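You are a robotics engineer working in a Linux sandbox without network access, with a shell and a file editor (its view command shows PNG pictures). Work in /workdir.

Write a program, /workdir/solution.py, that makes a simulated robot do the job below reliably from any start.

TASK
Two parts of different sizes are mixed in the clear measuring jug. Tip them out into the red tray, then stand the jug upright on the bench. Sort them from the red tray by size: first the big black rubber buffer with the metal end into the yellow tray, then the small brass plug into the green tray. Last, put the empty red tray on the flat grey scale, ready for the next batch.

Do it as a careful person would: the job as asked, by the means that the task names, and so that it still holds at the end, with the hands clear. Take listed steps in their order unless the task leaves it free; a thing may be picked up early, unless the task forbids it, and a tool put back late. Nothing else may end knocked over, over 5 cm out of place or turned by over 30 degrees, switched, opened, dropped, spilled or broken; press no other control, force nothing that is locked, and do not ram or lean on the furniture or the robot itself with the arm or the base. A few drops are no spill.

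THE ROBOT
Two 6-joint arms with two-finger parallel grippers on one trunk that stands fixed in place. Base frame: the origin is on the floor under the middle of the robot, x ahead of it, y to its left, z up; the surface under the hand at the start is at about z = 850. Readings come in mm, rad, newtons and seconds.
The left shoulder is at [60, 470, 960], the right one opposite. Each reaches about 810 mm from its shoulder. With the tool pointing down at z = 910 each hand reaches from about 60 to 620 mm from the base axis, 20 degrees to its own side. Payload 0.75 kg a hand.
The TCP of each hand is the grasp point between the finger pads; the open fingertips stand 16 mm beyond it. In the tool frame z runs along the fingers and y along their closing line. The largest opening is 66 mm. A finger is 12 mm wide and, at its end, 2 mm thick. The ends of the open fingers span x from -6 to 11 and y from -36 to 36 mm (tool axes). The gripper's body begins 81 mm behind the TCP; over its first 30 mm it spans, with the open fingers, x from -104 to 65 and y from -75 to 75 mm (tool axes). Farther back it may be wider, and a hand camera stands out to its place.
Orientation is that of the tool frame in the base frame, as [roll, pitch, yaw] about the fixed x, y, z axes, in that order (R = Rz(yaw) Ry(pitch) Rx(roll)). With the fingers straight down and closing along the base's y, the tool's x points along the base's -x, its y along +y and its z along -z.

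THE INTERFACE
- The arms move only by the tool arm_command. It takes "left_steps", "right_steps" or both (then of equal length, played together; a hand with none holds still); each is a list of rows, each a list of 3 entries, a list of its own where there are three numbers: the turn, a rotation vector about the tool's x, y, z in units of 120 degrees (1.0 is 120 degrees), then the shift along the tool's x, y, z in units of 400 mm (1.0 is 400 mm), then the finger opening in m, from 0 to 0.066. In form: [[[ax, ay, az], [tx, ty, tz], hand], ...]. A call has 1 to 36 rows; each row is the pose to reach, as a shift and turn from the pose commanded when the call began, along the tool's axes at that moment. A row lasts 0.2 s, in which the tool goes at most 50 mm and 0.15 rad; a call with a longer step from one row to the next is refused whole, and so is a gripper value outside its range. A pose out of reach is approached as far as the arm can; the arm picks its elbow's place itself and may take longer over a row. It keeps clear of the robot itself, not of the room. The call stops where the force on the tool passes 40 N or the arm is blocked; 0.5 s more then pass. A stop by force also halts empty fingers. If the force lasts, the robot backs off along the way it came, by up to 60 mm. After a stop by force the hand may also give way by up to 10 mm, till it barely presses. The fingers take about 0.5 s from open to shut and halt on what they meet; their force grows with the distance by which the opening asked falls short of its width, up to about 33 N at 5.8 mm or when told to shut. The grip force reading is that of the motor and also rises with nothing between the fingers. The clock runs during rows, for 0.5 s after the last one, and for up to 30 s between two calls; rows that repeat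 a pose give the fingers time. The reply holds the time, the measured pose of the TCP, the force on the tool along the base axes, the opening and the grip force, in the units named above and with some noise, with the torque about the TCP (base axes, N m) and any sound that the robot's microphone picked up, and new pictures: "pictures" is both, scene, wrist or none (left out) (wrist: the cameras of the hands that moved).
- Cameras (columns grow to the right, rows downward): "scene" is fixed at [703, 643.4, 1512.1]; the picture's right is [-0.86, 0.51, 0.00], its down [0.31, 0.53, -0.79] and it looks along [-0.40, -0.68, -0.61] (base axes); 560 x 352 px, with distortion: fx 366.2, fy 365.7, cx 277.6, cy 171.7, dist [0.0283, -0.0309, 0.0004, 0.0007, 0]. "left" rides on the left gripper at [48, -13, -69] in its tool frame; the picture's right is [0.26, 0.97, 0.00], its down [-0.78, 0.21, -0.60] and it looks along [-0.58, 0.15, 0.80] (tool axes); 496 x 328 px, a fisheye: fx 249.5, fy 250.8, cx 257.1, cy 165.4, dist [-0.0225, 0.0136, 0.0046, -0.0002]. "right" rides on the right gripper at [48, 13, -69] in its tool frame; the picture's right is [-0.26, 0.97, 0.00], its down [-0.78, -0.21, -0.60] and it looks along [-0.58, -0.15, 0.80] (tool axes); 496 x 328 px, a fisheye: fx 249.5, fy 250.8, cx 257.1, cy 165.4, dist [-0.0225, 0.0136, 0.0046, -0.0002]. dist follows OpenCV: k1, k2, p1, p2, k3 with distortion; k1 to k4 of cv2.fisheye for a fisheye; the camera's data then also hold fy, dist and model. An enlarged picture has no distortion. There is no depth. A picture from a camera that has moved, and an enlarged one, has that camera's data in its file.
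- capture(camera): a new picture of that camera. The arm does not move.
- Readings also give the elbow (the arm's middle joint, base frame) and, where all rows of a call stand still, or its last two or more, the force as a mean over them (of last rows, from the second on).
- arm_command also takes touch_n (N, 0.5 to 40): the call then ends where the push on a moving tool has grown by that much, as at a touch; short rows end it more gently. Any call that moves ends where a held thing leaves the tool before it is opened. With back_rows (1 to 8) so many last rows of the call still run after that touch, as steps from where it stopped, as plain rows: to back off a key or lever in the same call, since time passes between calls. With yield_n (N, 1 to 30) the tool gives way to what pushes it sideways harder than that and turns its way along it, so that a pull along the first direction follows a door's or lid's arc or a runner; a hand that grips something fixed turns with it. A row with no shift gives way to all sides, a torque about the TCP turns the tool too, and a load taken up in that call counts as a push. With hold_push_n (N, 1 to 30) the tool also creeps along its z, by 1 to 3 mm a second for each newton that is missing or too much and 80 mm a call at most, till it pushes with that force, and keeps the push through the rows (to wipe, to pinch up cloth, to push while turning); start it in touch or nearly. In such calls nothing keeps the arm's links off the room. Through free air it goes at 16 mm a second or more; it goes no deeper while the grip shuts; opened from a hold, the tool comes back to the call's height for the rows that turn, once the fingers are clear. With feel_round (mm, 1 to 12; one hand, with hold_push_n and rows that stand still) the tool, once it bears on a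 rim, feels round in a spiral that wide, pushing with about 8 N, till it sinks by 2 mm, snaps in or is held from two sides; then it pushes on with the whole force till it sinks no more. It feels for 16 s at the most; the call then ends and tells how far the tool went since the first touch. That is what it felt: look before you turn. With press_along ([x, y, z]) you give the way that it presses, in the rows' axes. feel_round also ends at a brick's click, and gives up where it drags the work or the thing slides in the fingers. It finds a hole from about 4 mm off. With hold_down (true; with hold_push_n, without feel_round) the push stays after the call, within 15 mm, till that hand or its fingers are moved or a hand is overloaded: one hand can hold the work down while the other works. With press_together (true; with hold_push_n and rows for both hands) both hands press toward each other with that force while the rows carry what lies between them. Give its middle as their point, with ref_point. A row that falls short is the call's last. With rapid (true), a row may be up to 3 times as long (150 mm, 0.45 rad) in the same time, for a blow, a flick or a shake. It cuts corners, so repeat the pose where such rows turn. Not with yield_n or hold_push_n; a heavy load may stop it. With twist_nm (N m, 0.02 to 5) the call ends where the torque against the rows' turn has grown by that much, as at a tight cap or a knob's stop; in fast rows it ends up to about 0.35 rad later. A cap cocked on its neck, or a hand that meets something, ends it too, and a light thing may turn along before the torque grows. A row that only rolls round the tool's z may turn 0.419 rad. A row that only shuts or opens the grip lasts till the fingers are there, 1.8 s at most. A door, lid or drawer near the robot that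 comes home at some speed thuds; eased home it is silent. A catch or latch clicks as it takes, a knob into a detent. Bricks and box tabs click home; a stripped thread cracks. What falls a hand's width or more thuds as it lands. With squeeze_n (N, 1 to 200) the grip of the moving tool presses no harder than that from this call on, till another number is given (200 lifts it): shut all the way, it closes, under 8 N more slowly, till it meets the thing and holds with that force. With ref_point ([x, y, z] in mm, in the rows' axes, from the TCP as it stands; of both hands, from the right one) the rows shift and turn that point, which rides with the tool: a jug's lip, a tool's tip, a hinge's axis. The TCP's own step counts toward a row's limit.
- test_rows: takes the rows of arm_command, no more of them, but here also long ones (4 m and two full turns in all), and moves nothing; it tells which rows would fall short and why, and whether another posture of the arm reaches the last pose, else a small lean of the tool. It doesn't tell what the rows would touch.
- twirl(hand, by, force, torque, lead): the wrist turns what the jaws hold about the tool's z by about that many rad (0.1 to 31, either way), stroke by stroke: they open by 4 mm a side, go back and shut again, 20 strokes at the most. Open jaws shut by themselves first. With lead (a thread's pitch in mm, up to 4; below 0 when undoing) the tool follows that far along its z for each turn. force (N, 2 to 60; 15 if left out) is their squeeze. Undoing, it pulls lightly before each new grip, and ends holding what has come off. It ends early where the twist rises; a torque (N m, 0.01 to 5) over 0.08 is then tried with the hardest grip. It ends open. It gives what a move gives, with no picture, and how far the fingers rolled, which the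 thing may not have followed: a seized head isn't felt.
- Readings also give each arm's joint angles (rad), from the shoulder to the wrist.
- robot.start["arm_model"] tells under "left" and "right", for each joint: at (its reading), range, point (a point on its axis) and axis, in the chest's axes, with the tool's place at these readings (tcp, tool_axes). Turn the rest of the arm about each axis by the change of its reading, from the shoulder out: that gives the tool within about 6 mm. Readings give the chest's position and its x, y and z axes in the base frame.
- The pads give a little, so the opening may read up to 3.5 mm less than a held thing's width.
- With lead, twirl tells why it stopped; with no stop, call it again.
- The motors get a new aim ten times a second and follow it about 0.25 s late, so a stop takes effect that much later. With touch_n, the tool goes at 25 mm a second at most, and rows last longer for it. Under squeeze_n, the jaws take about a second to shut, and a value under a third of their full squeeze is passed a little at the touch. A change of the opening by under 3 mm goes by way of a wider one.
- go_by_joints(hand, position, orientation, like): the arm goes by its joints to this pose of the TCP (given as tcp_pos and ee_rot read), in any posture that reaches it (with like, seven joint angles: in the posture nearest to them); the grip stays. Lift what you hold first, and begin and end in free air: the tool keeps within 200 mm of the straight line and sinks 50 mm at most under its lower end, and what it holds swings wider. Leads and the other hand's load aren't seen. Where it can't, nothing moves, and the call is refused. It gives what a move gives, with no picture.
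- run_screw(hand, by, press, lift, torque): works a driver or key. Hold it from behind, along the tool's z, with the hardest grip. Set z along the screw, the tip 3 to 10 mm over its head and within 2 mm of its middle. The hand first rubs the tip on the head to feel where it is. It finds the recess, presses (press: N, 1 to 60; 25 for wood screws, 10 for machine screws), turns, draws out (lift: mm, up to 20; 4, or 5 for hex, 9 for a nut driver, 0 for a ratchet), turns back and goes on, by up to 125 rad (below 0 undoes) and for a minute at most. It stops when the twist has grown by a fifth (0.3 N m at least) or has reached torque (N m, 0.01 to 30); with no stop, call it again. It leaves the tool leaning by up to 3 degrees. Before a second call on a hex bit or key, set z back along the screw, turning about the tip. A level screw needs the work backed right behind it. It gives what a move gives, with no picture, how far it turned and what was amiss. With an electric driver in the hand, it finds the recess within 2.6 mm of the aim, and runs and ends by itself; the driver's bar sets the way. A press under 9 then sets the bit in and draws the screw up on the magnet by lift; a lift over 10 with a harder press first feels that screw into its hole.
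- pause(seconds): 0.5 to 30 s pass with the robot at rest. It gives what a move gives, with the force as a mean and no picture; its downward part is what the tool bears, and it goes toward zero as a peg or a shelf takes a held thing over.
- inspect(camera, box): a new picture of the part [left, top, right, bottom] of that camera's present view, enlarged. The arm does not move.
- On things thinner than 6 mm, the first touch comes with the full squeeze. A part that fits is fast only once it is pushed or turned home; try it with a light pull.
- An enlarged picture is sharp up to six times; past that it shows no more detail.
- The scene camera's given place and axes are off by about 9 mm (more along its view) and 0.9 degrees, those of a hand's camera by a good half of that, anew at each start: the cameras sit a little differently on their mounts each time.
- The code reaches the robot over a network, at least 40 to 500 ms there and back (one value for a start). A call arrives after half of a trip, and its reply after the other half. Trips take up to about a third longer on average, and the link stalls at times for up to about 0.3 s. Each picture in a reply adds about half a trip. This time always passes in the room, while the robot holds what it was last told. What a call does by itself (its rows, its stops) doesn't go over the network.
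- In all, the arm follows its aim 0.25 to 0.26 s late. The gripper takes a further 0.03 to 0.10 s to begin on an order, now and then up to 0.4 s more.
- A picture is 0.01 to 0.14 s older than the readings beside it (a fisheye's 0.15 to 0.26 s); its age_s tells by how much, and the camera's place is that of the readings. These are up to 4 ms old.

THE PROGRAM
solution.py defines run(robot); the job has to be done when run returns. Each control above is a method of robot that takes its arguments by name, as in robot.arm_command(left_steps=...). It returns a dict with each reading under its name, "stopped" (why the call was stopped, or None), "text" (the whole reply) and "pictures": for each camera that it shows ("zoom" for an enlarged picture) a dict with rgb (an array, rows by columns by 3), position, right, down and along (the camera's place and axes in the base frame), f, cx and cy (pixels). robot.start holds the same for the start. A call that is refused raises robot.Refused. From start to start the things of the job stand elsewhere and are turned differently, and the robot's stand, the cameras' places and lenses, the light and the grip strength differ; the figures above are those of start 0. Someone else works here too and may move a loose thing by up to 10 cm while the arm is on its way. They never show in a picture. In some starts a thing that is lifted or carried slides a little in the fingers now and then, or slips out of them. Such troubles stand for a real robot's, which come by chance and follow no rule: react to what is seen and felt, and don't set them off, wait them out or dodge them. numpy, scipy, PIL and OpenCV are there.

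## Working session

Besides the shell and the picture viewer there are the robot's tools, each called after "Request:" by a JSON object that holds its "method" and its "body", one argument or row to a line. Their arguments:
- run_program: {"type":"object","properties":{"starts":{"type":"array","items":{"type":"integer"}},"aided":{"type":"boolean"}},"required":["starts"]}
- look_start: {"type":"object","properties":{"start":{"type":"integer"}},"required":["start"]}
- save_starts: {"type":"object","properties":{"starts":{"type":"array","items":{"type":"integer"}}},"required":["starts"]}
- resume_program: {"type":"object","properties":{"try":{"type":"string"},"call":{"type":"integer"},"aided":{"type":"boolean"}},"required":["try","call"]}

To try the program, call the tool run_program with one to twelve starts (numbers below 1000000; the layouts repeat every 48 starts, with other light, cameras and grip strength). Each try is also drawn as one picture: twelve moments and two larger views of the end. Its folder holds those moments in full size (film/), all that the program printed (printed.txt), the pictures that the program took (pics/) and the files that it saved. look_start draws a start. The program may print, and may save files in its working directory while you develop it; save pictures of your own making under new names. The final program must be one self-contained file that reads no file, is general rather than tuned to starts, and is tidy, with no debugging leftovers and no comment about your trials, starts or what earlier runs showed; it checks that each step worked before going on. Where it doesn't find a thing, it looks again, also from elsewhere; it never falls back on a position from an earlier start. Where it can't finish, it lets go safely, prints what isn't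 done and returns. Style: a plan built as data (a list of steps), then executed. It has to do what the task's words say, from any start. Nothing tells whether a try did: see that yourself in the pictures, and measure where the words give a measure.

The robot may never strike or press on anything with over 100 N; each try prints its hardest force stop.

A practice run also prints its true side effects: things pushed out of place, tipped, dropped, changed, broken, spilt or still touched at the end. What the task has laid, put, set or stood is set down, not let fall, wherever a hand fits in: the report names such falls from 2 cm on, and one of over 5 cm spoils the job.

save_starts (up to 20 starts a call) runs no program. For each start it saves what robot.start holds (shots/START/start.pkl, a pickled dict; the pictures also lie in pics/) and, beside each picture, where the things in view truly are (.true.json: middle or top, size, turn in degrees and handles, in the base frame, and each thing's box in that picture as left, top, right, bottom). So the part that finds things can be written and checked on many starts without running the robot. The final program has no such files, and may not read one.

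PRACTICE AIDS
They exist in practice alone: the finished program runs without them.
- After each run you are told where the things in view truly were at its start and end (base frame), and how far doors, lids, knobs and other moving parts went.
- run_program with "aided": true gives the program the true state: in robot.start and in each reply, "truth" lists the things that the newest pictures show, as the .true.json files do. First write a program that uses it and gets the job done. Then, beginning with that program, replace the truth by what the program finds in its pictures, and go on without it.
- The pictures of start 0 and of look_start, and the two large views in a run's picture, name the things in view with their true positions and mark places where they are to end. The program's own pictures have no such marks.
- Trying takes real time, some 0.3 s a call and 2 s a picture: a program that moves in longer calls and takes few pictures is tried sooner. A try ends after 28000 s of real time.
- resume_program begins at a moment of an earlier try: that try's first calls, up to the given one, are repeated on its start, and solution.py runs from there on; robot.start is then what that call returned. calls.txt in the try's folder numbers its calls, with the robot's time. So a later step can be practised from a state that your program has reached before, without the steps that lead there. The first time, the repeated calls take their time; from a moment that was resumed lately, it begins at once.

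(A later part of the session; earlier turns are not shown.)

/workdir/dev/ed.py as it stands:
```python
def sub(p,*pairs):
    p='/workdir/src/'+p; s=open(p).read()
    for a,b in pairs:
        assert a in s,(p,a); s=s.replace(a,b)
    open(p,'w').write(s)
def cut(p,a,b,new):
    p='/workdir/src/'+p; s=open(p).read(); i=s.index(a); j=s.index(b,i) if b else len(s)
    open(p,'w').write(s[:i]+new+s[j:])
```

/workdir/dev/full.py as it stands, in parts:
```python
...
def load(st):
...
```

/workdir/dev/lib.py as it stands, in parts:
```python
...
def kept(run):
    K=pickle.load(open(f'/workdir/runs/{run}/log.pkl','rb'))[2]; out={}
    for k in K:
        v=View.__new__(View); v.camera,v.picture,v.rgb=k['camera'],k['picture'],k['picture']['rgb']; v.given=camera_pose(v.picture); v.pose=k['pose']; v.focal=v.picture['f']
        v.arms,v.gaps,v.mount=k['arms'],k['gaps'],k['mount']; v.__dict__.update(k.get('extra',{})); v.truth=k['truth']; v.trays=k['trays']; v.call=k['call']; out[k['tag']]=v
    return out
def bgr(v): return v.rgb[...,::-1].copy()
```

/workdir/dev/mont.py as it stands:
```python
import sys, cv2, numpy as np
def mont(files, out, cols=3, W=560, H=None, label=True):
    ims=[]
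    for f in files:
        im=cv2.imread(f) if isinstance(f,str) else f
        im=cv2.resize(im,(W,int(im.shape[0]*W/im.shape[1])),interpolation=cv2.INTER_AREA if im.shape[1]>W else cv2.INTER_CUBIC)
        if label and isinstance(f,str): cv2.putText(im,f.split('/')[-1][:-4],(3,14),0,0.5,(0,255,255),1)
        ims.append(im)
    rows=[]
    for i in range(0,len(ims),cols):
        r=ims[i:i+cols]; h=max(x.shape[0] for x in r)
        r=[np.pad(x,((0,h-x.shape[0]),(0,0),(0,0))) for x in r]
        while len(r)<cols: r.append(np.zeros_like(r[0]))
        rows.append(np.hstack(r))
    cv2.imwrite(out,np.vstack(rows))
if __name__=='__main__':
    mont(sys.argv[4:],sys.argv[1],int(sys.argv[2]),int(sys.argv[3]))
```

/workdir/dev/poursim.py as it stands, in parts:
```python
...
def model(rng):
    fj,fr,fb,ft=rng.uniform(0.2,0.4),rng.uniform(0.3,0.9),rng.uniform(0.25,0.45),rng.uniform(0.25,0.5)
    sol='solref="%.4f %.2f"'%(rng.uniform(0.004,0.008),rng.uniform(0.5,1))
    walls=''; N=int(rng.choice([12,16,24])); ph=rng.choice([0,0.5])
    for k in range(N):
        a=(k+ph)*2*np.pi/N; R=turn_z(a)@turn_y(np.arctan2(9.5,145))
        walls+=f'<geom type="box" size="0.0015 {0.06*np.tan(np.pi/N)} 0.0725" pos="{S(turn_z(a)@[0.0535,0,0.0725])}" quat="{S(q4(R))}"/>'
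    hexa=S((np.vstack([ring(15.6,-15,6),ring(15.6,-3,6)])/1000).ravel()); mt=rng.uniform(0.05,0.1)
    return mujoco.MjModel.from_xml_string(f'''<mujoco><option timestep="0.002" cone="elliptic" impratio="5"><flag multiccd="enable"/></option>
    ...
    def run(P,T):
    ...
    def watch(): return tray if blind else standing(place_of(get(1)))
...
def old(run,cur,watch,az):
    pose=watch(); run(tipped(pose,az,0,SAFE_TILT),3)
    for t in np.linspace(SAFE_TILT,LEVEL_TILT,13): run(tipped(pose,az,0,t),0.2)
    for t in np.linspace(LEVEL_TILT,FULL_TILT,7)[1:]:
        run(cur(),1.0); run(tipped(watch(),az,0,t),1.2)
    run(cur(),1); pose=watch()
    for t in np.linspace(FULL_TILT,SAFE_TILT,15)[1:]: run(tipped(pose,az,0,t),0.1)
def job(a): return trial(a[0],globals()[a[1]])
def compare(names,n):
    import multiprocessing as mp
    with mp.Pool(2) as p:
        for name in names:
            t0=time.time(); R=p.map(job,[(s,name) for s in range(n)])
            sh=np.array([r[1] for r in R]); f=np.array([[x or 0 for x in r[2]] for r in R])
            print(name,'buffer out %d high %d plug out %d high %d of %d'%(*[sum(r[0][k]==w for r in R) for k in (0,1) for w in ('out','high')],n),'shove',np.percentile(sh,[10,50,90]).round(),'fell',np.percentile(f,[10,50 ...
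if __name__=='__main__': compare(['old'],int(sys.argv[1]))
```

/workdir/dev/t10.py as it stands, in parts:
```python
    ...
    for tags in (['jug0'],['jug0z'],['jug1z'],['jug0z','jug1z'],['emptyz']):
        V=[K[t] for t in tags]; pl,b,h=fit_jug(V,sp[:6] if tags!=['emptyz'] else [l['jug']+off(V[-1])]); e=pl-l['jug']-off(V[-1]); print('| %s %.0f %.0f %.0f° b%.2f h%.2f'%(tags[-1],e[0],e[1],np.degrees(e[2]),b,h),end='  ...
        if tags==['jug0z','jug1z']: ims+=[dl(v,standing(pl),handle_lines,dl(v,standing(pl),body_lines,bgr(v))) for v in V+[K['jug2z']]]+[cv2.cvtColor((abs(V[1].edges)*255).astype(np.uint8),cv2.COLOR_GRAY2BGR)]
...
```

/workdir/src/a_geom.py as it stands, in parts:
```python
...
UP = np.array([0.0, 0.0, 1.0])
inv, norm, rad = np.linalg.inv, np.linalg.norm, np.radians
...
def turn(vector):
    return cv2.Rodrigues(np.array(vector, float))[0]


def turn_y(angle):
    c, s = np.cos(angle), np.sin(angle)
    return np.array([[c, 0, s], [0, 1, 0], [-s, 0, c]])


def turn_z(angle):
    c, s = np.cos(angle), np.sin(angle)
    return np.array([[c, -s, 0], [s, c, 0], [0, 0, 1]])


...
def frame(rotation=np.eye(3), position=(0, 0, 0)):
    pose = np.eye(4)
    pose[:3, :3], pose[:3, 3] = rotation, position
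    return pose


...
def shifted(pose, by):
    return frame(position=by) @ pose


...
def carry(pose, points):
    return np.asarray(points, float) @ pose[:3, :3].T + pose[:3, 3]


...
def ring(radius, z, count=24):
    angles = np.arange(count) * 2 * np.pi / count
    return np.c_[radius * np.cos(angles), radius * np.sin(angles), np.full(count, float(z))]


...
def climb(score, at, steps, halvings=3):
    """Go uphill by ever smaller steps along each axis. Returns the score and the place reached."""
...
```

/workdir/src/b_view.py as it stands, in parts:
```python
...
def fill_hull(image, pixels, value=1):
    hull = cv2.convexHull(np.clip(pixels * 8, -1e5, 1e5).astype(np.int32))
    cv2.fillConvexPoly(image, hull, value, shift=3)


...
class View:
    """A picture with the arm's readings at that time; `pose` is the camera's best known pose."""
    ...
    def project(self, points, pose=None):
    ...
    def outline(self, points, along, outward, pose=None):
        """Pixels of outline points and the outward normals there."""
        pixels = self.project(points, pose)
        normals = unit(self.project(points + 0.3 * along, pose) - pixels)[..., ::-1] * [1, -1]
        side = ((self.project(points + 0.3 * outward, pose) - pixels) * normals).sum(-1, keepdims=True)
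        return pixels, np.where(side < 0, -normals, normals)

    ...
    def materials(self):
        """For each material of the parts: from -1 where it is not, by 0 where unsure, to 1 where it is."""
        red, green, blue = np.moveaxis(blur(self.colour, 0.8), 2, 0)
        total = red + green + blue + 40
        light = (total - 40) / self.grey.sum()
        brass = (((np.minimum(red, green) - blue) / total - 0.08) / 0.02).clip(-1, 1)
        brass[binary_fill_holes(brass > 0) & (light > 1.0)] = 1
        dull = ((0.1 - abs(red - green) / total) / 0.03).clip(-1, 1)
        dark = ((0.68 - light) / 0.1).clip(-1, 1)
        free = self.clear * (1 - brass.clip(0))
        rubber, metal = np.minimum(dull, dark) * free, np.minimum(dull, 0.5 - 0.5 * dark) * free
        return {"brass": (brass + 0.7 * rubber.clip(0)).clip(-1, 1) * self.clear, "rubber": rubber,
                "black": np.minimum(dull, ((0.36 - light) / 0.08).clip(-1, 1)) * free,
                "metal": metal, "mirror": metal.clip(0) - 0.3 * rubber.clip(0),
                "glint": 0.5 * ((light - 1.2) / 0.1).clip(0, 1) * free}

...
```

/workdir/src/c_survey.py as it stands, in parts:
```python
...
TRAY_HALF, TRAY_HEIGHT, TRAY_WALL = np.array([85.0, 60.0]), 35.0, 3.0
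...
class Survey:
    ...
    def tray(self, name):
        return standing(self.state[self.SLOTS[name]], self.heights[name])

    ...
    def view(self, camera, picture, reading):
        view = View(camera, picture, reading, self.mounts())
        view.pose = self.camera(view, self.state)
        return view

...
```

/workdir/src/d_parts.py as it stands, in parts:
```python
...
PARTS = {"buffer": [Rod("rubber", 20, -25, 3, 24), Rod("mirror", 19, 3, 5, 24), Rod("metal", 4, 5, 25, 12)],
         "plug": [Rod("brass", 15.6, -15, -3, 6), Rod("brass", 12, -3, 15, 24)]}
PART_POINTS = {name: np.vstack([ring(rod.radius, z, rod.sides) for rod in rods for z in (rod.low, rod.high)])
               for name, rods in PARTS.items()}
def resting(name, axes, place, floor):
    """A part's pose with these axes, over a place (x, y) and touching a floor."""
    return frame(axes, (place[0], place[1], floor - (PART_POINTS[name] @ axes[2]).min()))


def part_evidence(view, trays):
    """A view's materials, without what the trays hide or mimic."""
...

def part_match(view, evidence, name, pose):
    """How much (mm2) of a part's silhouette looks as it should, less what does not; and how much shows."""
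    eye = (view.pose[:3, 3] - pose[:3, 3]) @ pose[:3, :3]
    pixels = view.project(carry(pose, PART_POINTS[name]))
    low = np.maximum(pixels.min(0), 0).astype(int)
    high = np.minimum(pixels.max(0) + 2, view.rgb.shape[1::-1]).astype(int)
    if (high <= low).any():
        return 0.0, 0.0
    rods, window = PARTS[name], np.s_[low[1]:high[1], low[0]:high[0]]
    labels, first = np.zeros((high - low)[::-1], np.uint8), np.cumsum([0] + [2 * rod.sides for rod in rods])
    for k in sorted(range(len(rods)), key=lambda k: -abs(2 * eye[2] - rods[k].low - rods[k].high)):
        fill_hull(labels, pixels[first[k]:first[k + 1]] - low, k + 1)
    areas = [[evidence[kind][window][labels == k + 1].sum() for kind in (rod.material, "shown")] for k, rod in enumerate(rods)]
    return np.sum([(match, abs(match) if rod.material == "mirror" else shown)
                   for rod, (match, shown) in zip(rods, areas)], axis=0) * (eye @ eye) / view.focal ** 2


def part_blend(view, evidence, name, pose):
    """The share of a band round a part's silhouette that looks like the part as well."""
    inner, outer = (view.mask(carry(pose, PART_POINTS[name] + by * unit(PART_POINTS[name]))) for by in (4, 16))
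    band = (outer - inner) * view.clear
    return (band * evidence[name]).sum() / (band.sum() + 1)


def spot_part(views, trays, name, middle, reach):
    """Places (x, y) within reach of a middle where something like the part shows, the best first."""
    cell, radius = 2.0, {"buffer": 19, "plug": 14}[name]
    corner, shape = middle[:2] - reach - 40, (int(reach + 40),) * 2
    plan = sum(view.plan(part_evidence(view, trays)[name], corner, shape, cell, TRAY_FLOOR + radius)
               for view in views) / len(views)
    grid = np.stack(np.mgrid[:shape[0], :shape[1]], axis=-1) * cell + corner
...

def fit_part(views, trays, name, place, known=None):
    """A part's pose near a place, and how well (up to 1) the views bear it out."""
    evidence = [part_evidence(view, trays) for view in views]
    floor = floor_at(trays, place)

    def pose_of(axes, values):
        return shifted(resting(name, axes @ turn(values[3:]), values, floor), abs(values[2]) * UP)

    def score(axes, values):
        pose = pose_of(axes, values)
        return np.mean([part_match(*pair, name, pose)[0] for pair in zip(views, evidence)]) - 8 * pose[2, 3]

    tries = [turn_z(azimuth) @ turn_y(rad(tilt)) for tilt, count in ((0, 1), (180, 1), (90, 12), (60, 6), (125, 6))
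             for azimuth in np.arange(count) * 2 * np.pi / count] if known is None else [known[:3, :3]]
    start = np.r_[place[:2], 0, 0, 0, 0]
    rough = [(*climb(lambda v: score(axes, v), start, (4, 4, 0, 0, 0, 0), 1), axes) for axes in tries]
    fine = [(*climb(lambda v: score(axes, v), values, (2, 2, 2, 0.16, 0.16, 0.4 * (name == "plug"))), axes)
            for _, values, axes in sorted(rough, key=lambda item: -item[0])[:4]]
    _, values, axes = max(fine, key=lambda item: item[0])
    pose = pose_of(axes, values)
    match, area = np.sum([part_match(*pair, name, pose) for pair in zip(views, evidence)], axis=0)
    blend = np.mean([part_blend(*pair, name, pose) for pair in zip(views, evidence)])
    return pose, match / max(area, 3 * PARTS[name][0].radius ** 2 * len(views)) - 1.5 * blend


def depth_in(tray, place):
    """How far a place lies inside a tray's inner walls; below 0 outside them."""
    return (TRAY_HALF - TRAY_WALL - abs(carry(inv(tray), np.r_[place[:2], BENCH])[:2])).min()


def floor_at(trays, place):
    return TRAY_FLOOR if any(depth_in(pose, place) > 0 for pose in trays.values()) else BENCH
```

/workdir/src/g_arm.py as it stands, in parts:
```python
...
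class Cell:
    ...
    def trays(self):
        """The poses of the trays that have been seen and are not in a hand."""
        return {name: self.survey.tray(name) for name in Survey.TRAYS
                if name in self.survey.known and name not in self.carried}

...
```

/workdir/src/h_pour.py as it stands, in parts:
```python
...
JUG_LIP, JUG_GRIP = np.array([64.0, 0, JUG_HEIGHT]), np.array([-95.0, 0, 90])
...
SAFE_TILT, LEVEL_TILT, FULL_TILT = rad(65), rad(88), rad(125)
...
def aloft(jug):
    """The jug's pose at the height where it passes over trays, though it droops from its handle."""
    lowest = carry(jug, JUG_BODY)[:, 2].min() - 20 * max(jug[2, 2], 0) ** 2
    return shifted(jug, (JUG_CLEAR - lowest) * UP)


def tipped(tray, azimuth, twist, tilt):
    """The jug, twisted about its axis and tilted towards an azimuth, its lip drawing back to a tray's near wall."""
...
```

```bash
cd /workdir/dev && cat > t38.py <<'E'
from lib import *
for d in sorted(sum([glob.glob(f'../runs/{p}*') for p in sys.argv[1:]],[])):
    K=pickle.load(open(d+'/log.pkl','rb'))[2]; print(d[8:])
    for k in K:
        if k['camera']=='scene' and 'jug' in k['loads'] and k['truth']:
            J=k['loads']['jug']; tr=k['truth']['things'] if isinstance(k['truth'],dict) else k['truth']; s='  tilt %3.0f'%np.degrees(np.arccos(J[2,2]))
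            for t in tr:
                if t['name'] in ('rubber buffer','brass plug','measuring jug'):
                    p=carry(inv(J),t['centre']); s+=' | %s %s'%(t['name'][-4:],(p.round() if t['name']=='measuring jug' or t['centre'][2]>890 else 'T'+str(carry(inv(k['trays']['red']),t['centre']).round())))
            if np.arccos(J[2,2])<2.05: print(s)
E
python t38.py 013_start18 013_start20 013_start17 013_start22 012_start12 012_start13; python - <<'E'
import pickle
K=pickle.load(open('/workdir/runs/013_start18/log.pkl','rb'))[2]
k=[k for k in K if k['camera']=='scene' and 'jug' in k['loads']][3]
print([t for t in k['truth'] if t['name'] in ('measuring jug','brass plug')])
E
```

```text
012_start12
  tilt  64 |  jug [-12.  -6.  65.] | ffer [ 17. -31.  23.] | plug [31. -4.  8.]
  tilt  88 |  jug [-12.  -6.  68.] | ffer [ 18. -31.  26.] | plug [33. -4. 12.]
  tilt  93 |  jug [-12.  -4.  69.] | ffer [ 18. -30.  28.] | plug [33. -2. 15.]
  tilt 100 |  jug [-12.  -4.  70.] | ffer [ 18. -30.  31.] | plug [35. -2. 18.]
  tilt 107 |  jug [-11.  -4.  73.] | ffer [ 20. -29.  34.] | plug [37. -1. 20.]
  tilt 114 |  jug [-12.  -4.  73.] | ffer T[33. 39. 29.] | plug T[-28.  21.  17.]
012_start13
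  tilt  64 |  jug [-16.   1.  69.] | ffer [ 14. -20.  26.] | plug [29.  8. 13.]
  tilt  88 |  jug [-15.   2.  71.] | ffer [ 16. -20.  28.] | plug [30.  9. 15.]
  tilt  93 |  jug [-16.   1.  71.] | ffer [ 16. -21.  29.] | plug [30.  9. 16.]
  tilt 101 |  jug [-15.   2.  72.] | ffer [ 17. -20.  30.] | plug [31.  8. 16.]
  tilt 107 |  jug [-17.   2.  71.] | ffer T[55. 37. 25.] | plug T[-42.  43.  18.]
  tilt 113 |  jug [-14.   1.  73.] | ffer T[53. 32. 24.] | plug T[-49.  40.  17.]
013_start17
  tilt  64 |  jug [-11.   4.  75.] | ffer [12. 31. 33.] | plug [34.  8. 20.]
  tilt  87 |  jug [-16.   4.  76.] | ffer [ 8. 30. 34.] | plug [30.  7. 21.]
  tilt  94 |  jug [-16.   3.  77.] | ffer [11. 27. 41.] | plug [30.  5. 24.]
  tilt 100 |  jug [-17.   3.  78.] | ffer [11. 27. 41.] | plug [30.  5. 26.]
  tilt 107 |  jug [-18.   2.  78.] | ffer T[-6. 49. 28.] | plug T[32. 54. 17.]
  tilt 113 |  jug [-20.   3.  78.] | ffer T[-6. 50. 28.] | plug T[33. 55. 17.]
013_start18
  tilt  64 |  jug [-13.   2.  68.] | ffer [  9. -24.  25.] | plug [31.  0. 13.]
  tilt  87 |  jug [-14.   0.  72.] | ffer [ 19. -22.  41.] | plug [34.  1. 21.]
  tilt  93 |  jug [-14.  -1.  73.] | ffer [ 18. -24.  42.] | plug [33.  1. 22.]
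  tilt 100 |  jug [-14.  -1.  75.] | ffer [ 18. -24.  45.] | plug [34. -1. 24.]
  tilt 107 |  jug [-20.  -1.  75.] | ffer T[41. 52. 26.] | plug [ 25.  16. 264.]
  tilt 113 |  jug [-15.  -1.  76.] | ffer T[39. 44. 24.] | plug T[-57. 165.  13.]
013_start20
  tilt  64 |  jug [-14.   3.  68.] | ffer [14. 28. 25.] | plug [31. -1. 12.]
  tilt  88 |  jug [-12.   3.  71.] | ffer [17. 26. 29.] | plug [33. -2. 16.]
  tilt  93 |  jug [-12.   2.  73.] | ffer [18. 26. 30.] | plug [34. -3. 17.]
  tilt 101 |  jug [-13.   1.  76.] | ffer [20. 24. 36.] | plug [35. -5. 25.]
  tilt 107 |  jug [-17.   1.  76.] | ffer T[-51.  31.  36.] | plug [ 36. -82. 294.]
  tilt 113 |  jug [-14.   1.  77.] | ffer T[-71.  37.  32.] | plug T[-98. 107.  15.]
013_start22
  tilt  64 |  jug [-17.   4.  63.] | ffer [  9. -22.  20.] | plug [26.  6.  5.]
  tilt  88 |  jug [-15.   4.  69.] | ffer [ 15. -21.  28.] | plug [32.  6. 15.]
  tilt  93 |  jug [-16.   4.  69.] | ffer [ 14. -21.  28.] | plug [31.  7. 15.]
  tilt 100 |  jug [-15.   5.  70.] | ffer [ 16. -21.  29.] | plug [32.  7. 16.]
  tilt 108 |  jug [-15.   4.  71.] | ffer T[46. -1. 24.] | plug T[-7.  8. 23.]
  tilt 113 |  jug [-13.   5.  69.] | ffer T[46. -1. 24.] | plug T[ 9. -0. 17.]
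[{'name': 'measuring jug', 'centre': [279.0, -84.0, 999.0], 'size': [173.0, 120.0, 145.0], 'yaw': 82.0, 'tilt': 102, 'foot_top_z': [898.0, 1101.0], 'handles': [[283.0, -61.0, 1077.0]]}, {'name': 'brass plug', 'centre': [264.0, -140.0, 961.0], 'size': [31.0, 27.0, 30.0], 'yaw': 87.0, 'tilt': 116, 'foot_top_z': [939.0, 982.0]}]
```

```bash
cd /workdir/dev && python - <<'E'
s=open('poursim.py').read()
s=s.replace('rng.uniform(0.004,0.008),rng.uniform(0.5,1))','rng.uniform(0.01,0.02),rng.uniform(0.2,0.45))').replace('mt=rng.uniform(0.05,0.1)','mt=rng.uniform(0.04,0.07)')
s=s.replace('rng.uniform(0.2,0.4),rng.uniform(0.3,0.9),rng.uniform(0.25,0.45),rng.uniform(0.25,0.5)','rng.uniform(0.2,0.35),rng.uniform(0.4,0.9),rng.uniform(0.25,0.4),rng.uniform(0.15,0.35)')
s=s.replace('run(cur(),1.0); run(tipped(watch(),az,0,t),1.2)','run(tipped(watch(),az,0,t),0.7); run(cur(),1.0)').replace('run(tipped(pose,az,0,SAFE_TILT),3)','run(tipped(pose,az,0,SAFE_TILT),1.5)').replace('az,0,t),0.2)','az,0,t),0.1)').replace('az,0,t),0.1)\ndef job','az,0,t),0.04)\ndef job')
open('poursim.py','w').write(s)
E
OMP_NUM_THREADS=1 python poursim.py 80
```

```text
old buffer out 0 high 0 plug out 1 high 0 of 80 shove [ 5. 20. 52.] fell [[100.0, 106.0, 107.0], [106.0, 106.0, 113.0]] 74s [29]
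```

```bash
cd /workdir/dev && python - <<'E'
s=open('poursim.py').read()
s=s.replace('rng.uniform(0.01,0.02),rng.uniform(0.2,0.45))','rng.uniform(0.02,0.03),rng.uniform(0.1,0.2))').replace('mt=rng.uniform(0.04,0.07)','mt=rng.uniform(0.05,0.12)').replace('rng.uniform(0.15,0.35)','rng.uniform(0.2,0.4)')
s=s.replace("def job(a)",'''SKIN=np.vstack([ring(49.5+z*10.5/145,z,48) for z in np.linspace(45,145,11)]+[[(73,0,145),(66,0,135)]])
def low(tray,azimuth,tilt,dip,ahead,most,margin=7):
    way = turn_z(azimuth)[:, 0]
    room = (TRAY_HALF / np.maximum(abs(way @ tray[:3, :2]), 1e-6)).min()
    back = np.interp(tilt, (SAFE_TILT, LEVEL_TILT), (-30, min(ahead-room, most)))
    axes = turn_z(azimuth) @ turn_y(tilt)
    jug=aloft(frame(axes, tray[:3, 3] - back * way - axes @ JUG_LIP))
    skin=carry(inv(tray)@jug,SKIN); inside=(abs(skin[:,:2])<TRAY_HALF-12).all(1)
    return shifted(jug,dip*(np.where(inside,4+margin,TRAY_HEIGHT+margin)-skin[:,2]).max()*UP)
def make(ahead,most=99,T=0.7,n=6,margin=7):
    def f(run,cur,watch,az):
        pose=watch(); run(low(pose,az,SAFE_TILT,0,ahead,most),1.5)
        for k,t in enumerate(np.linspace(SAFE_TILT,LEVEL_TILT,13)): run(low(pose,az,t,k/12,ahead,most,margin),0.1)
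        for t in np.linspace(LEVEL_TILT,FULL_TILT,n+1)[1:]:
            run(low(watch(),az,t,1,ahead,most,margin),T if t<rad(120) else 0.7); run(cur(),1.0 if n<8 else 0.3)
        pose=watch(); run(low(pose,az,FULL_TILT,0,ahead,most),1.0); run(cur(),0.5)
        for t in np.linspace(FULL_TILT,SAFE_TILT,15)[1:]: run(low(pose,az,t,0,ahead,most),0.04)
    return f
a60=make(60);a75=make(75);a90=make(90);b=make(200,15);slow=make(200,15,2.5);c=make(200,0)
def job(a)''').replace("compare(['old'],int(sys.argv[1]))","compare(sys.argv[2:],int(sys.argv[1]))")
open('poursim.py','w').write(s)
E
OMP_NUM_THREADS=1 python poursim.py 100 old b a75
```

```text
old buffer out 7 high 1 plug out 4 high 0 of 100 shove [ 5. 15. 40.] fell [[94.0, 106.0, 106.0], [106.0, 106.0, 113.0]] 77s [12, 35, 38, 49, 52, 58, 71, 74, 79, 81]
b buffer out 0 high 1 plug out 0 high 0 of 100 shove [ 4. 13. 29.] fell [[94.0, 100.0, 106.0], [106.0, 106.0, 113.0]] 89s [28]
a75 buffer out 0 high 2 plug out 0 high 0 of 100 shove [ 4. 14. 38.] fell [[100.0, 100.0, 106.0], [106.0, 106.0, 113.0]] 105s [20, 52]
```

```bash
cd /workdir/dev && sed -i 's/c=make(200,0)/c=make(200,0);b30=make(200,28)/' poursim.py && OMP_NUM_THREADS=1 nohup python poursim.py 400 b a75 c b30 slow > ps.txt 2>&1 &
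sleep 1; cd /workdir/dev; cat t29.py
```

```text
from lib import *
import sys,re
NM={'buffer':'rubber buffer','plug':'brass plug'}
for run in sys.argv[1:]:
    V=kept(run); s=[]; prev=None
    notes=open(f'/workdir/runs/{run}/notes.txt').read()
    for t,v in V.items():
        if t[0]=='w': del v.__dict__['grey']; prev=v; continue
        v.grey=prev.grey
        for m in re.finditer(r'\[%s\] fit_part (\w+) (\d) <\[(.*?)\] tilt(\d+).*> (\S+)'%t[1:],notes):
            n=m.group(1); p=np.array(m.group(3).split(),float)
            pose,q=fit_part([v],v.trays,n,p); extra=''
            if n=='buffer':
                mk=v.mask(carry(pose,np.vstack([ring(16,-22),ring(16,-4)])))*(1-v.mask(carry(pose,ring(21,4))))*v.clear>0
                if mk.sum()>50: extra='L%.2f'%np.percentile(v.colour.sum(2)[mk]/v.grey.sum(),90)
            s.append('%s%s %s>%.2f@%d%s'%(n[0],t[1:],m.group(5)[-3:],q,np.degrees(np.arccos(pose[2,2])),extra))
    print(run[4:],' | '.join(s).replace('0.','.'))
```

```bash
cd /workdir/dev && cp ../src/d_parts.py d_parts_old.py && cat > mkset.py <<'E'
"""dataset of enlarged part views with truth"""
from lib import *
import re
NM={'buffer':'rubber buffer','plug':'brass plug'}; D=[]
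for d in sorted(sum([glob.glob(f'../runs/{p}*') for p in sys.argv[1:]],[])):
    run=d[8:]; V=kept(run); notes=open(d+'/notes.txt').read(); wide=None
    for t,v in V.items():
        if t[0]=='w': wide=v; continue
        for m in re.finditer(r'\[%s\] fit_part (\w+) (\d) <\[(.*?)\] tilt(\d+).*> (\S+)'%t[1:],notes):
            n=m[1]; p=np.array(m[3].split(),float)
            tr=next((x for x in (v.truth or [])+(wide.truth or []) if x['name']==NM[n]),None)
            T=[x for x in (wide.truth or []) if x['name']=='parts tray']; off=np.zeros(3)
            for x in T:
                for P in v.trays.values():
                    if norm(P[:2,3]-x['centre'][:2])<35 and norm(P[:2,3]-p[:2])<130: off[:2]=P[:2,3]-x['centre'][:2]
            ok=tr is not None and norm((np.array(tr['centre'])+off-p)[:2])<32
            D.append(dict(run=run,tag=t,name=n,place=p,ok=ok,truth=tr,off=off,state={k:x for k,x in v.__dict__.items() if k!='truth'},q=float(m[5])))
pickle.dump(D,open('set.pkl','wb')); print(len(D),sum(d['ok'] for d in D))
print([ (d['run'][9:],d['truth']) for d in D if d['ok'] and d['name']=='buffer'][::25])
E
python mkset.py 011 012 013; cat ps.txt
```

```text
317 277
[('0', {'name': 'rubber buffer', 'centre': [297.0, 65.0, 874.0], 'size': [40.0, 40.0, 50.0], 'yaw': -93.0, 'tilt': 90, 'foot_top_z': [847.0, 901.0]}), ('31', {'name': 'rubber buffer', 'centre': [308.0, -18.0, 874.0], 'size': [40.0, 40.0, 50.0], 'yaw': -69.0, 'tilt': 90, 'foot_top_z': [853.0, 895.0]}), ('13', {'name': 'rubber buffer', 'centre': [373.0, 127.0, 874.0], 'size': [40.0, 40.0, 50.0], 'yaw': -150.0, 'tilt': 90, 'foot_top_z': [847.0, 901.0]}), ('9', {'name': 'rubber buffer', 'centre': [426.0, -11.0, 874.0], 'size': [40.0, 40.0, 50.0], 'yaw': -32.0, 'tilt': 90, 'foot_top_z': [854.0, 894.0]}), ('18',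 {'name': 'rubber buffer', 'centre': [356.0, 52.0, 874.0], 'size': [40.0, 40.0, 50.0], 'yaw': -100.0, 'tilt': 90, 'foot_top_z': [853.0, 896.0]}), ('7', {'name': 'rubber buffer', 'centre': [238.0, 38.0, 874.0], 'size': [40.0, 40.0, 50.0], 'yaw': -153.0, 'tilt': 90, 'foot_top_z': [846.0, 902.0]})]
```

```bash
cd /workdir/dev && python - <<'E'
from ed import *
cut('d_parts.py','def part_match','def part_blend','''def part_match(view, evidence, name, pose):
    """How much (mm2) of a part's silhouette looks as it should, less what does not, and how much of it shows;
    then the same (mm) for its outline."""
    eye = (view.pose[:3, 3] - pose[:3, 3]) @ pose[:3, :3]
    pixels = view.project(carry(pose, PART_POINTS[name]))
    low = np.maximum(pixels.min(0), 0).astype(int)
    high = np.minimum(pixels.max(0) + 2, view.rgb.shape[1::-1]).astype(int)
    if (high <= low).any():
        return np.zeros(4)
    rods, window, size = PARTS[name], np.s_[low[1]:high[1], low[0]:high[0]], norm(eye) / view.focal
    covered, first = np.zeros((high - low)[::-1], np.uint8), np.cumsum([0] + [2 * rod.sides for rod in rods])
    edges, clear, total = view.edges[window], view.clear[window], np.zeros(4)
    for k in sorted(range(len(rods)), key=lambda k: abs(2 * eye[2] - rods[k].low - rods[k].high)):
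        corners = cv2.convexHull((pixels[first[k]:first[k + 1]] - low).astype(np.float32))[:, 0] @ [1, 1j]
        corners = np.r_[corners, corners[0]]
        lengths = np.r_[0, np.cumsum(abs(np.diff(corners)))]
        marks = np.interp(np.arange(0, lengths[-1], 2 / size), lengths, corners)
        middles, ways = (marks[1:] + marks[:-1]) / 2, np.diff(marks)
        at = middles.imag.round().astype(int).clip(0, len(covered) - 1), middles.real.round().astype(int).clip(0, covered.shape[1] - 1)
        free = (1 - covered[at]) * clear[at]
        shape = np.zeros_like(covered)
        fill_hull(shape, pixels[first[k]:first[k + 1]] - low)
        match, shown = (evidence[kind][window][shape > covered].sum() * size ** 2 for kind in (rods[k].material, "shown"))
        total += (match, abs(match) if rods[k].material == "mirror" else shown,
                  -2 * free @ (edges[at] * np.conj(ways / abs(ways)) ** 2).real, 2 * free.sum())
        covered |= shape
    return total


''')
sub('d_parts.py',('''        return np.mean([part_match(*pair, name, pose)[0] for pair in zip(views, evidence)]) - 8 * pose[2, 3]''',
'''        return np.mean([part_match(*pair, name, pose) @ (1, 0, EDGE_WORTH, 0) for pair in zip(views, evidence)]) - 8 * pose[2, 3]'''),
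('match, area = np.sum(','match, area, backed, length = np.sum('),
('''    return pose, match / max(area, 3 * PARTS[name][0].radius ** 2 * len(views)) - 1.5 * blend''',
'''    return pose, (match / max(area, 3 * PARTS[name][0].radius ** 2 * len(views)) - 1.5 * blend, backed / max(length, 80 * len(views)))'''),
('PART_POINTS = {','EDGE_WORTH = 5\nPART_POINTS = {'))
E
cat > t39.py <<'E'
from lib import *
import os
def views():
    for d in pickle.load(open('set.pkl','rb')):
        v=View.__new__(View); v.__dict__.update(d.pop('state')); d['v']=v; yield d
def draw(v,name,pose,txt):
    im=bgr(v); first=0
    for rod in PARTS[name]:
        cv2.polylines(im,[cv2.convexHull(v.project(carry(pose,PART_POINTS[name][first:first+2*rod.sides])).astype(np.int32))],True,(255,255,0),1); first+=2*rod.sides
    c=v.project(pose[:3,3]); r=max(int(45*v.focal/norm(v.pose[:3,3]-pose[:3,3])),20)
    im=cv2.resize(cv2.getRectSubPix(im,(2*r,2*r),tuple(map(float,c))),(240,240))
    for k,t in enumerate(txt.split('\n')): cv2.putText(im,t,(3,14+16*k),0,0.5,(0,255,255),1,cv2.LINE_AA)
    return im
if __name__=='__main__':
    EDGE_WORTH=float(sys.argv[2]); import lib; lib.EDGE_WORTH=EDGE_WORTH
    out=[]; t0=time.time()
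    for d in views():
        if d['name']!=sys.argv[1]: continue
        v=d.pop('v'); pose,q=fit_part([v],v.trays,d['name'],d['place']); d.update(pose=pose,q2=q)
        if d['ok']:
            d['err']=norm((pose[:3,3]-d['off']-d['truth']['centre'])[:2]); d['terr']=np.degrees(np.arccos(pose[2,2]))-d['truth'].get('tilt',0)
        d['im']=draw(v,d['name'],pose,'%s %s\n%s %s'%(d['run'][9:],d['tag'],np.round(q,2),'%.0f %.0f'%(d['err'],d['terr']) if d['ok'] else 'X')); out.append(d)
    pickle.dump(out,open(f'fit_{sys.argv[1]}{sys.argv[2]}.pkl','wb'))
    ok=[d for d in out if d['ok']]; P=[5,10,25,50,75,90,97]
    print(sys.argv[1:],len(ok),'%.0fs'%(time.time()-t0),'err',np.percentile([d['err'] for d in ok],P[3:]),'tilt>15:',sum(abs(d['terr'])>15 for d in ok))
    print(' true q',np.percentile([d['q2'] for d in ok],[0,3,10,50],axis=0).T.round(2).tolist()); print(' false',sorted([np.round(d['q2'],2).tolist() for d in out if not d['ok']],key=lambda q:-sum(q))[:10])
E
python t39.py buffer 0;  cat ps.txt
```

```text
['buffer', '0'] 128 452s err [ 1.53  2.34  7.87 22.13] tilt>15: 21
 true q [[-0.02, 0.19, 0.5, 0.75], [0.12, 0.23, 0.38, 0.8]]
 false [[0.46, 0.42], [0.33, 0.42], [0.47, 0.24], [0.2, 0.49], [0.52, 0.12], [0.48, 0.13], [0.4, 0.21], [0.51, 0.07], [0.31, 0.22], [0.42, 0.07]]
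```

```bash
cd /workdir/dev && OMP_NUM_THREADS=1 python t39.py buffer 5;  cat ps.txt
```

```text
['buffer', '5'] 128 325s err [ 1.12  1.66  3.28 17.19] tilt>15: 9
 true q [[-0.22, 0.13, 0.41, 0.74], [0.26, 0.66, 0.78, 0.89]]
 false [[0.46, 0.45], [0.51, 0.28], [0.32, 0.43], [0.47, 0.28], [0.41, 0.28], [0.24, 0.45], [0.3, 0.38], [0.2, 0.46], [0.31, 0.35], [0.36, 0.3]]
b buffer out 0 high 4 plug out 0 high 0 of 400 shove [ 3. 12. 30.] fell [[100.0, 100.0, 106.0], [106.0, 106.0, 113.0]] 561s [28, 202, 310, 355]
```

```bash
cd /workdir/dev && cat > t40.py <<'E'
from lib import *
D=pickle.load(open(sys.argv[1],'rb'))
bad=[d for d in D if d['ok'] and (abs(d['terr'])>15 or d['err']>4 or d['q2'][1]<0.7 or d['q2'][0]<0.3)]
fal=sorted([d for d in D if not d['ok']],key=lambda d:-d['q2'][1])[:7]
mont([d['im'] for d in bad[:28]+fal],'m.png',7,240)
E
python t40.py fit_buffer5.pkl
```

```text
(no output)
```

View /workdir/dev/m.png

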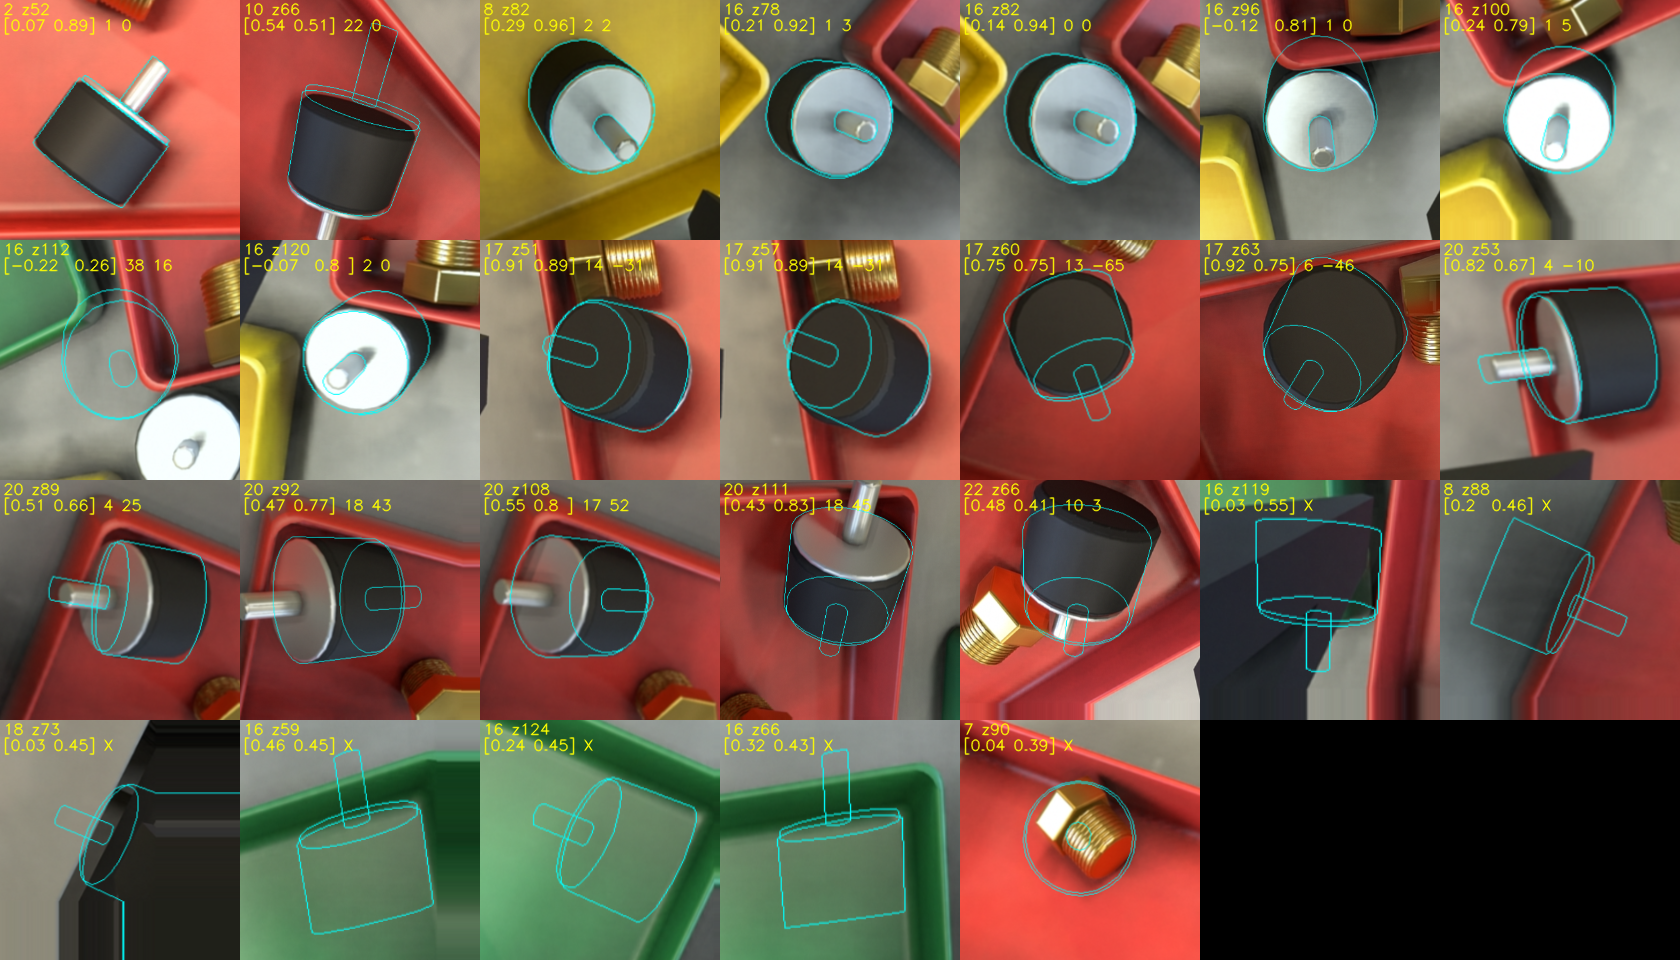

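```bash
cd /workdir/dev && python - <<'E'
from ed import *
cut('d_parts.py','def fit_part','def depth_in','''def fit_part(views, trays, name, place, known=None):
    """A part's pose near a place, or near a known pose, and how well (up to 1) the views bear it out."""
    seen = [(view, part_evidence(view, trays)) for view in views]
    floor, bulk = floor_at(trays, place), BULK[name] * UP

    def pose_of(axes, values):
        axes = axes @ turn(values[3:])
        return shifted(resting(name, axes, values[:3] - axes @ bulk, floor), abs(values[2]) * UP)

    def climbed(axes, values, steps, halvings):
        def score(trial):
            pose = pose_of(axes, trial)
            return np.mean([part_match(*pair, name, pose) @ (1, 0, 5, 0) for pair in seen]) - 8 * pose[2, 3]

        best, values = climb(score, values, steps, halvings)
        return best, axes @ turn(values[3:]), np.r_[values[:3], 0, 0, 0]

    def best_of(fits, count):
        return [fit[1:] for fit in sorted(fits, key=lambda fit: -fit[0])[:count]]

    if known is None:
        tries = [(turn_z(azimuth) @ turn_y(rad(tilt)), np.r_[place[:2], 0, 0, 0, 0]) for tilt, count in LEANS
                 for azimuth in np.arange(count) * 2 * np.pi / count]
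    else:
        tries = [(known[:3, :3], np.r_[carry(known, bulk)[:2], 0, 0, 0, 0])]
    steps = (2, 2, 2, 0.16, 0.16, 0.4 * (name == "plug"))
    tries = best_of([climbed(*start, (4, 4, 0, 0, 0, 0), 1) for start in tries], 6)
    tries = best_of([climbed(*start, steps, 1) for start in tries], 2)
    tries += [(axes @ turn_y(np.pi), values) for axes, values in tries if known is None]
    pose = pose_of(*best_of([climbed(*start, steps, 3) for start in tries], 1)[0])
    match, area, backed, length = np.sum([part_match(*pair, name, pose) for pair in seen], axis=0)
    blend = np.mean([part_blend(*pair, name, pose) for pair in seen])
    return pose, (match / max(area, 3 * PARTS[name][0].radius ** 2 * len(views)) - 1.5 * blend, backed / max(length, 80 * len(views)))


''')
sub('d_parts.py',('EDGE_WORTH = 5\n','''BULK = {"buffer": -10.0, "plug": -2.0}   # where on its axis the middle of a part's body lies
LEANS = ((0, 1), (180, 1), (90, 12), (62, 8), (125, 8), (155, 6))   # tilts (degrees) to try, each in so many directions
'''))
sub('b_view.py',('''        rubber, metal = np.minimum(dull, dark) * free, np.minimum(dull, 0.5 - 0.5 * dark) * free
''','''        rubber, metal = np.minimum(dull, dark) * free, np.minimum(dull, 0.5 - 0.5 * dark) * free
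        black = np.minimum(dull, ((0.36 - light) / 0.08).clip(-1, 1)) * free
'''),('''                "black": np.minimum(dull, ((0.36 - light) / 0.08).clip(-1, 1)) * free,
                "metal": metal, "mirror": metal.clip(0) - 0.3 * rubber.clip(0),
''','''                "black": black, "metal": metal, "mirror": metal.clip(0) + 0.5 * rubber.clip(0) - 0.8 * black.clip(0),
'''))
E
OMP_NUM_THREADS=1 python t39.py buffer 5;  cat ps.txt; python t40.py fit_buffer5.pkl
```

```text
['buffer', '5'] 128 483s err [ 1.1   1.65  2.61 13.77] tilt>15: 6
 true q [[-0.33, 0.23, 0.47, 0.76], [0.34, 0.75, 0.79, 0.88]]
 false [[0.44, 0.51], [0.46, 0.44], [0.36, 0.47], [0.31, 0.49], [0.33, 0.43], [0.47, 0.28], [0.39, 0.32], [0.4, 0.31], [0.32, 0.35], [0.24, 0.38]]
b buffer out 0 high 4 plug out 0 high 0 of 400 shove [ 3. 12. 30.] fell [[100.0, 100.0, 106.0], [106.0, 106.0, 113.0]] 561s [28, 202, 310, 355]
a75 buffer out 0 high 2 plug out 0 high 0 of 400 shove [ 5. 15. 38.] fell [[100.0, 100.0, 106.0], [106.0, 106.0, 113.0]] 496s [20, 52]
c buffer out 0 high 3 plug out 0 high 0 of 400 shove [ 4. 15. 40.] fell [[94.0, 100.0, 106.0], [106.0, 106.0, 113.0]] 441s [107, 150, 355]
```

View /workdir/dev/m.png

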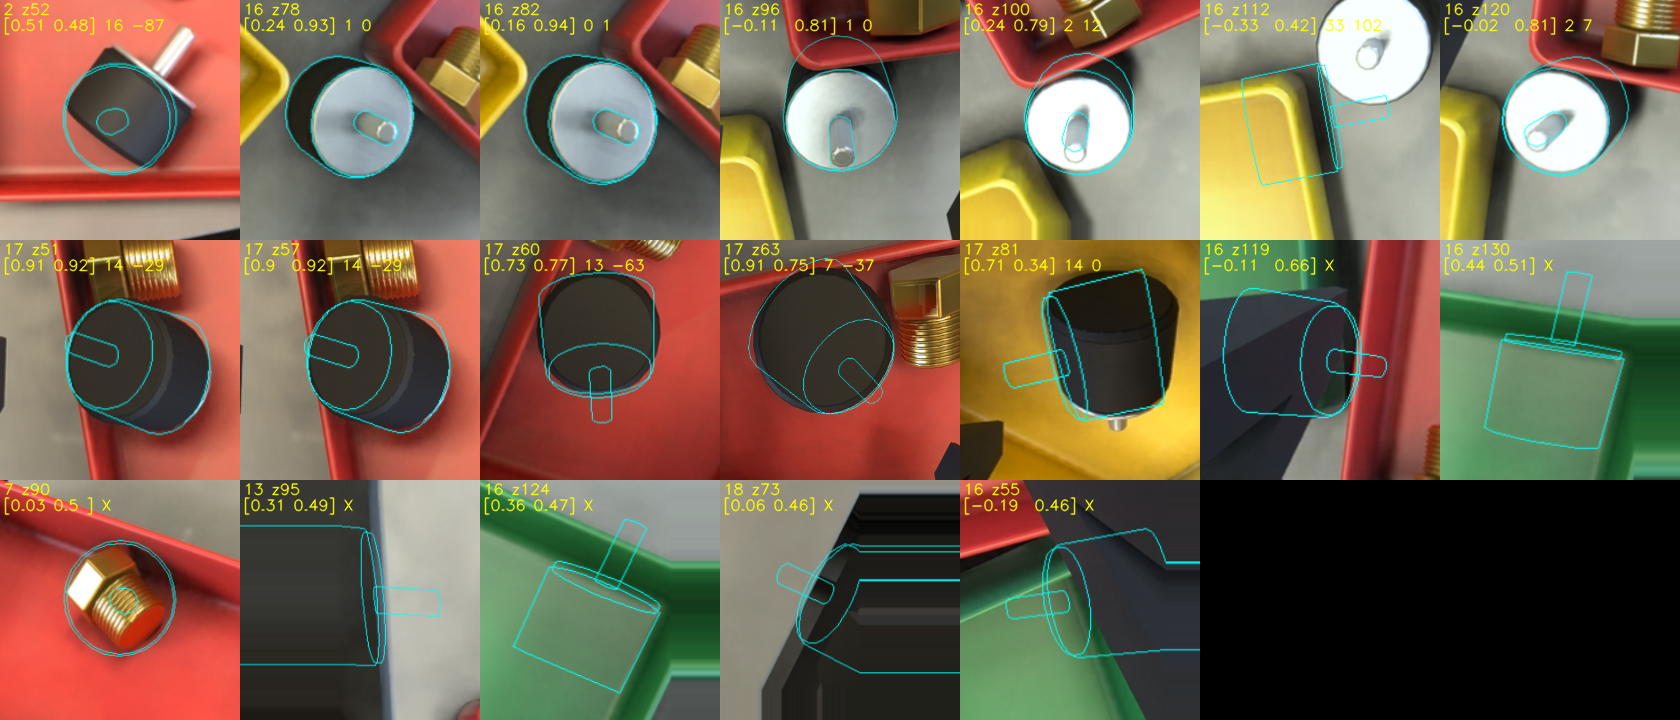

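```bash
cd /workdir/dev && cat ps.txt | tail -2; python - <<'E'
from ed import *
cut('d_parts.py','    def climbed','    match, area, backed','''    def best_of(tries, count, steps, halvings, edge_worth):
        def climbed(axes, values):
            def score(trial):
                pose = pose_of(axes, trial)
                return np.mean([part_match(*pair, name, pose) @ (1, 0, edge_worth, 0) for pair in seen]) - 8 * pose[2, 3]

            best, values = climb(score, values, steps, halvings)
            return best, axes @ turn(values[3:]), np.r_[values[:3], 0, 0, 0]

        return [fit[1:] for fit in sorted((climbed(*start) for start in tries), key=lambda fit: -fit[0])[:count]]

    steps = (2, 2, 2, 0.16, 0.16, 0.4 * (name == "plug"))
    if known is None:
        tries = [(turn_z(azimuth) @ turn_y(rad(tilt)), np.r_[place[:2], 0, 0, 0, 0]) for tilt, count in LEANS
                 for azimuth in np.arange(count) * 2 * np.pi / count]
        upright = best_of(tries[:1], 1, (4, 4, 0, 0, 0, 0), 1, 5)
        tries = best_of(best_of(tries, 7, (4, 4, 0, 0, 0, 0), 1, 1), 3, steps, 1, 2)
        tries += upright + [(axes @ turn_y(np.pi), values) for axes, values in tries[:2]]
    else:
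        tries = [(known[:3, :3], np.r_[carry(known, bulk)[:2], 0, 0, 0, 0])]
        tries += best_of(tries, 1, steps, 1, 1)
    pose = pose_of(*best_of(tries, 1, steps, 2, 5)[0])
''')
s=open('t39.py').read()
s=s.replace("pose,q=fit_part([v],v.trays,d['name'],d['place'])","P=spot_part([v],v.trays,d['name'],d['place'],30); pose,q=fit_part([v],v.trays,d['name'],P[0] if P else d['place']); d['spot']=bool(P)")
open('t39.py','w').write(s)
E
(OMP_NUM_THREADS=1 python t39.py buffer 5 > o0.txt & OMP_NUM_THREADS=1 python t39.py plug 5 > o1.txt; wait); cat o0.txt o1.txt ps.txt
```

```text
a75 buffer out 0 high 2 plug out 0 high 0 of 400 shove [ 5. 15. 38.] fell [[100.0, 100.0, 106.0], [106.0, 106.0, 113.0]] 496s [20, 52]
c buffer out 0 high 3 plug out 0 high 0 of 400 shove [ 4. 15. 40.] fell [[94.0, 100.0, 106.0], [106.0, 106.0, 113.0]] 441s [107, 150, 355]
['buffer', '5'] 128 563s err [ 1.21  1.83  2.73 13.37] tilt>15: 9
 true q [[-0.31, 0.11, 0.48, 0.76], [0.25, 0.51, 0.76, 0.88]]
 false [[0.44, 0.5], [0.46, 0.44], [0.36, 0.47], [0.31, 0.49], [0.33, 0.43], [0.47, 0.28], [0.46, 0.28], [0.44, 0.29], [0.3, 0.35], [0.15, 0.46]]
['plug', '5'] 149 408s err [1.36 2.04 2.96 4.2 ] tilt>15: 3
 true q [[0.34, 0.51, 0.67, 0.81], [0.48, 0.63, 0.7, 0.8]]
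 false []
b buffer out 0 high 4 plug out 0 high 0 of 400 shove [ 3. 12. 30.] fell [[100.0, 100.0, 106.0], [106.0, 106.0, 113.0]] 561s [28, 202, 310, 355]
a75 buffer out 0 high 2 plug out 0 high 0 of 400 shove [ 5. 15. 38.] fell [[100.0, 100.0, 106.0], [106.0, 106.0, 113.0]] 496s [20, 52]
c buffer out 0 high 3 plug out 0 high 0 of 400 shove [ 4. 15. 40.] fell [[94.0, 100.0, 106.0], [106.0, 106.0, 113.0]] 441s [107, 150, 355]
b30 buffer out 0 high 3 plug out 1 high 0 of 400 shove [ 3. 11. 29.] fell [[94.0, 100.0, 106.0], [106.0, 106.0, 113.0]] 535s [29, 234, 259, 358]
```

```bash
cd /workdir/dev && pkill -f poursim; python t40.py fit_buffer5.pkl; cp m.png m1.png; python - <<'E'
from lib import *
D=pickle.load(open('fit_plug5.pkl','rb'))
print([ (d['run'][9:],d['tag']) for d in pickle.load(open('fit_buffer5.pkl','rb'))+D if d['ok'] and not d['spot']])
bad=sorted(D,key=lambda d:sum(d['q2']))[:7]+[d for d in D if abs(d['terr'])>15 or d['err']>4][:7]
mont([d['im'] for d in bad],'m.png',7,240)
cv2.imwrite('m.png',np.vstack([cv2.imread('m1.png'),cv2.imread('m.png')]))
E
```

```text
[]
```

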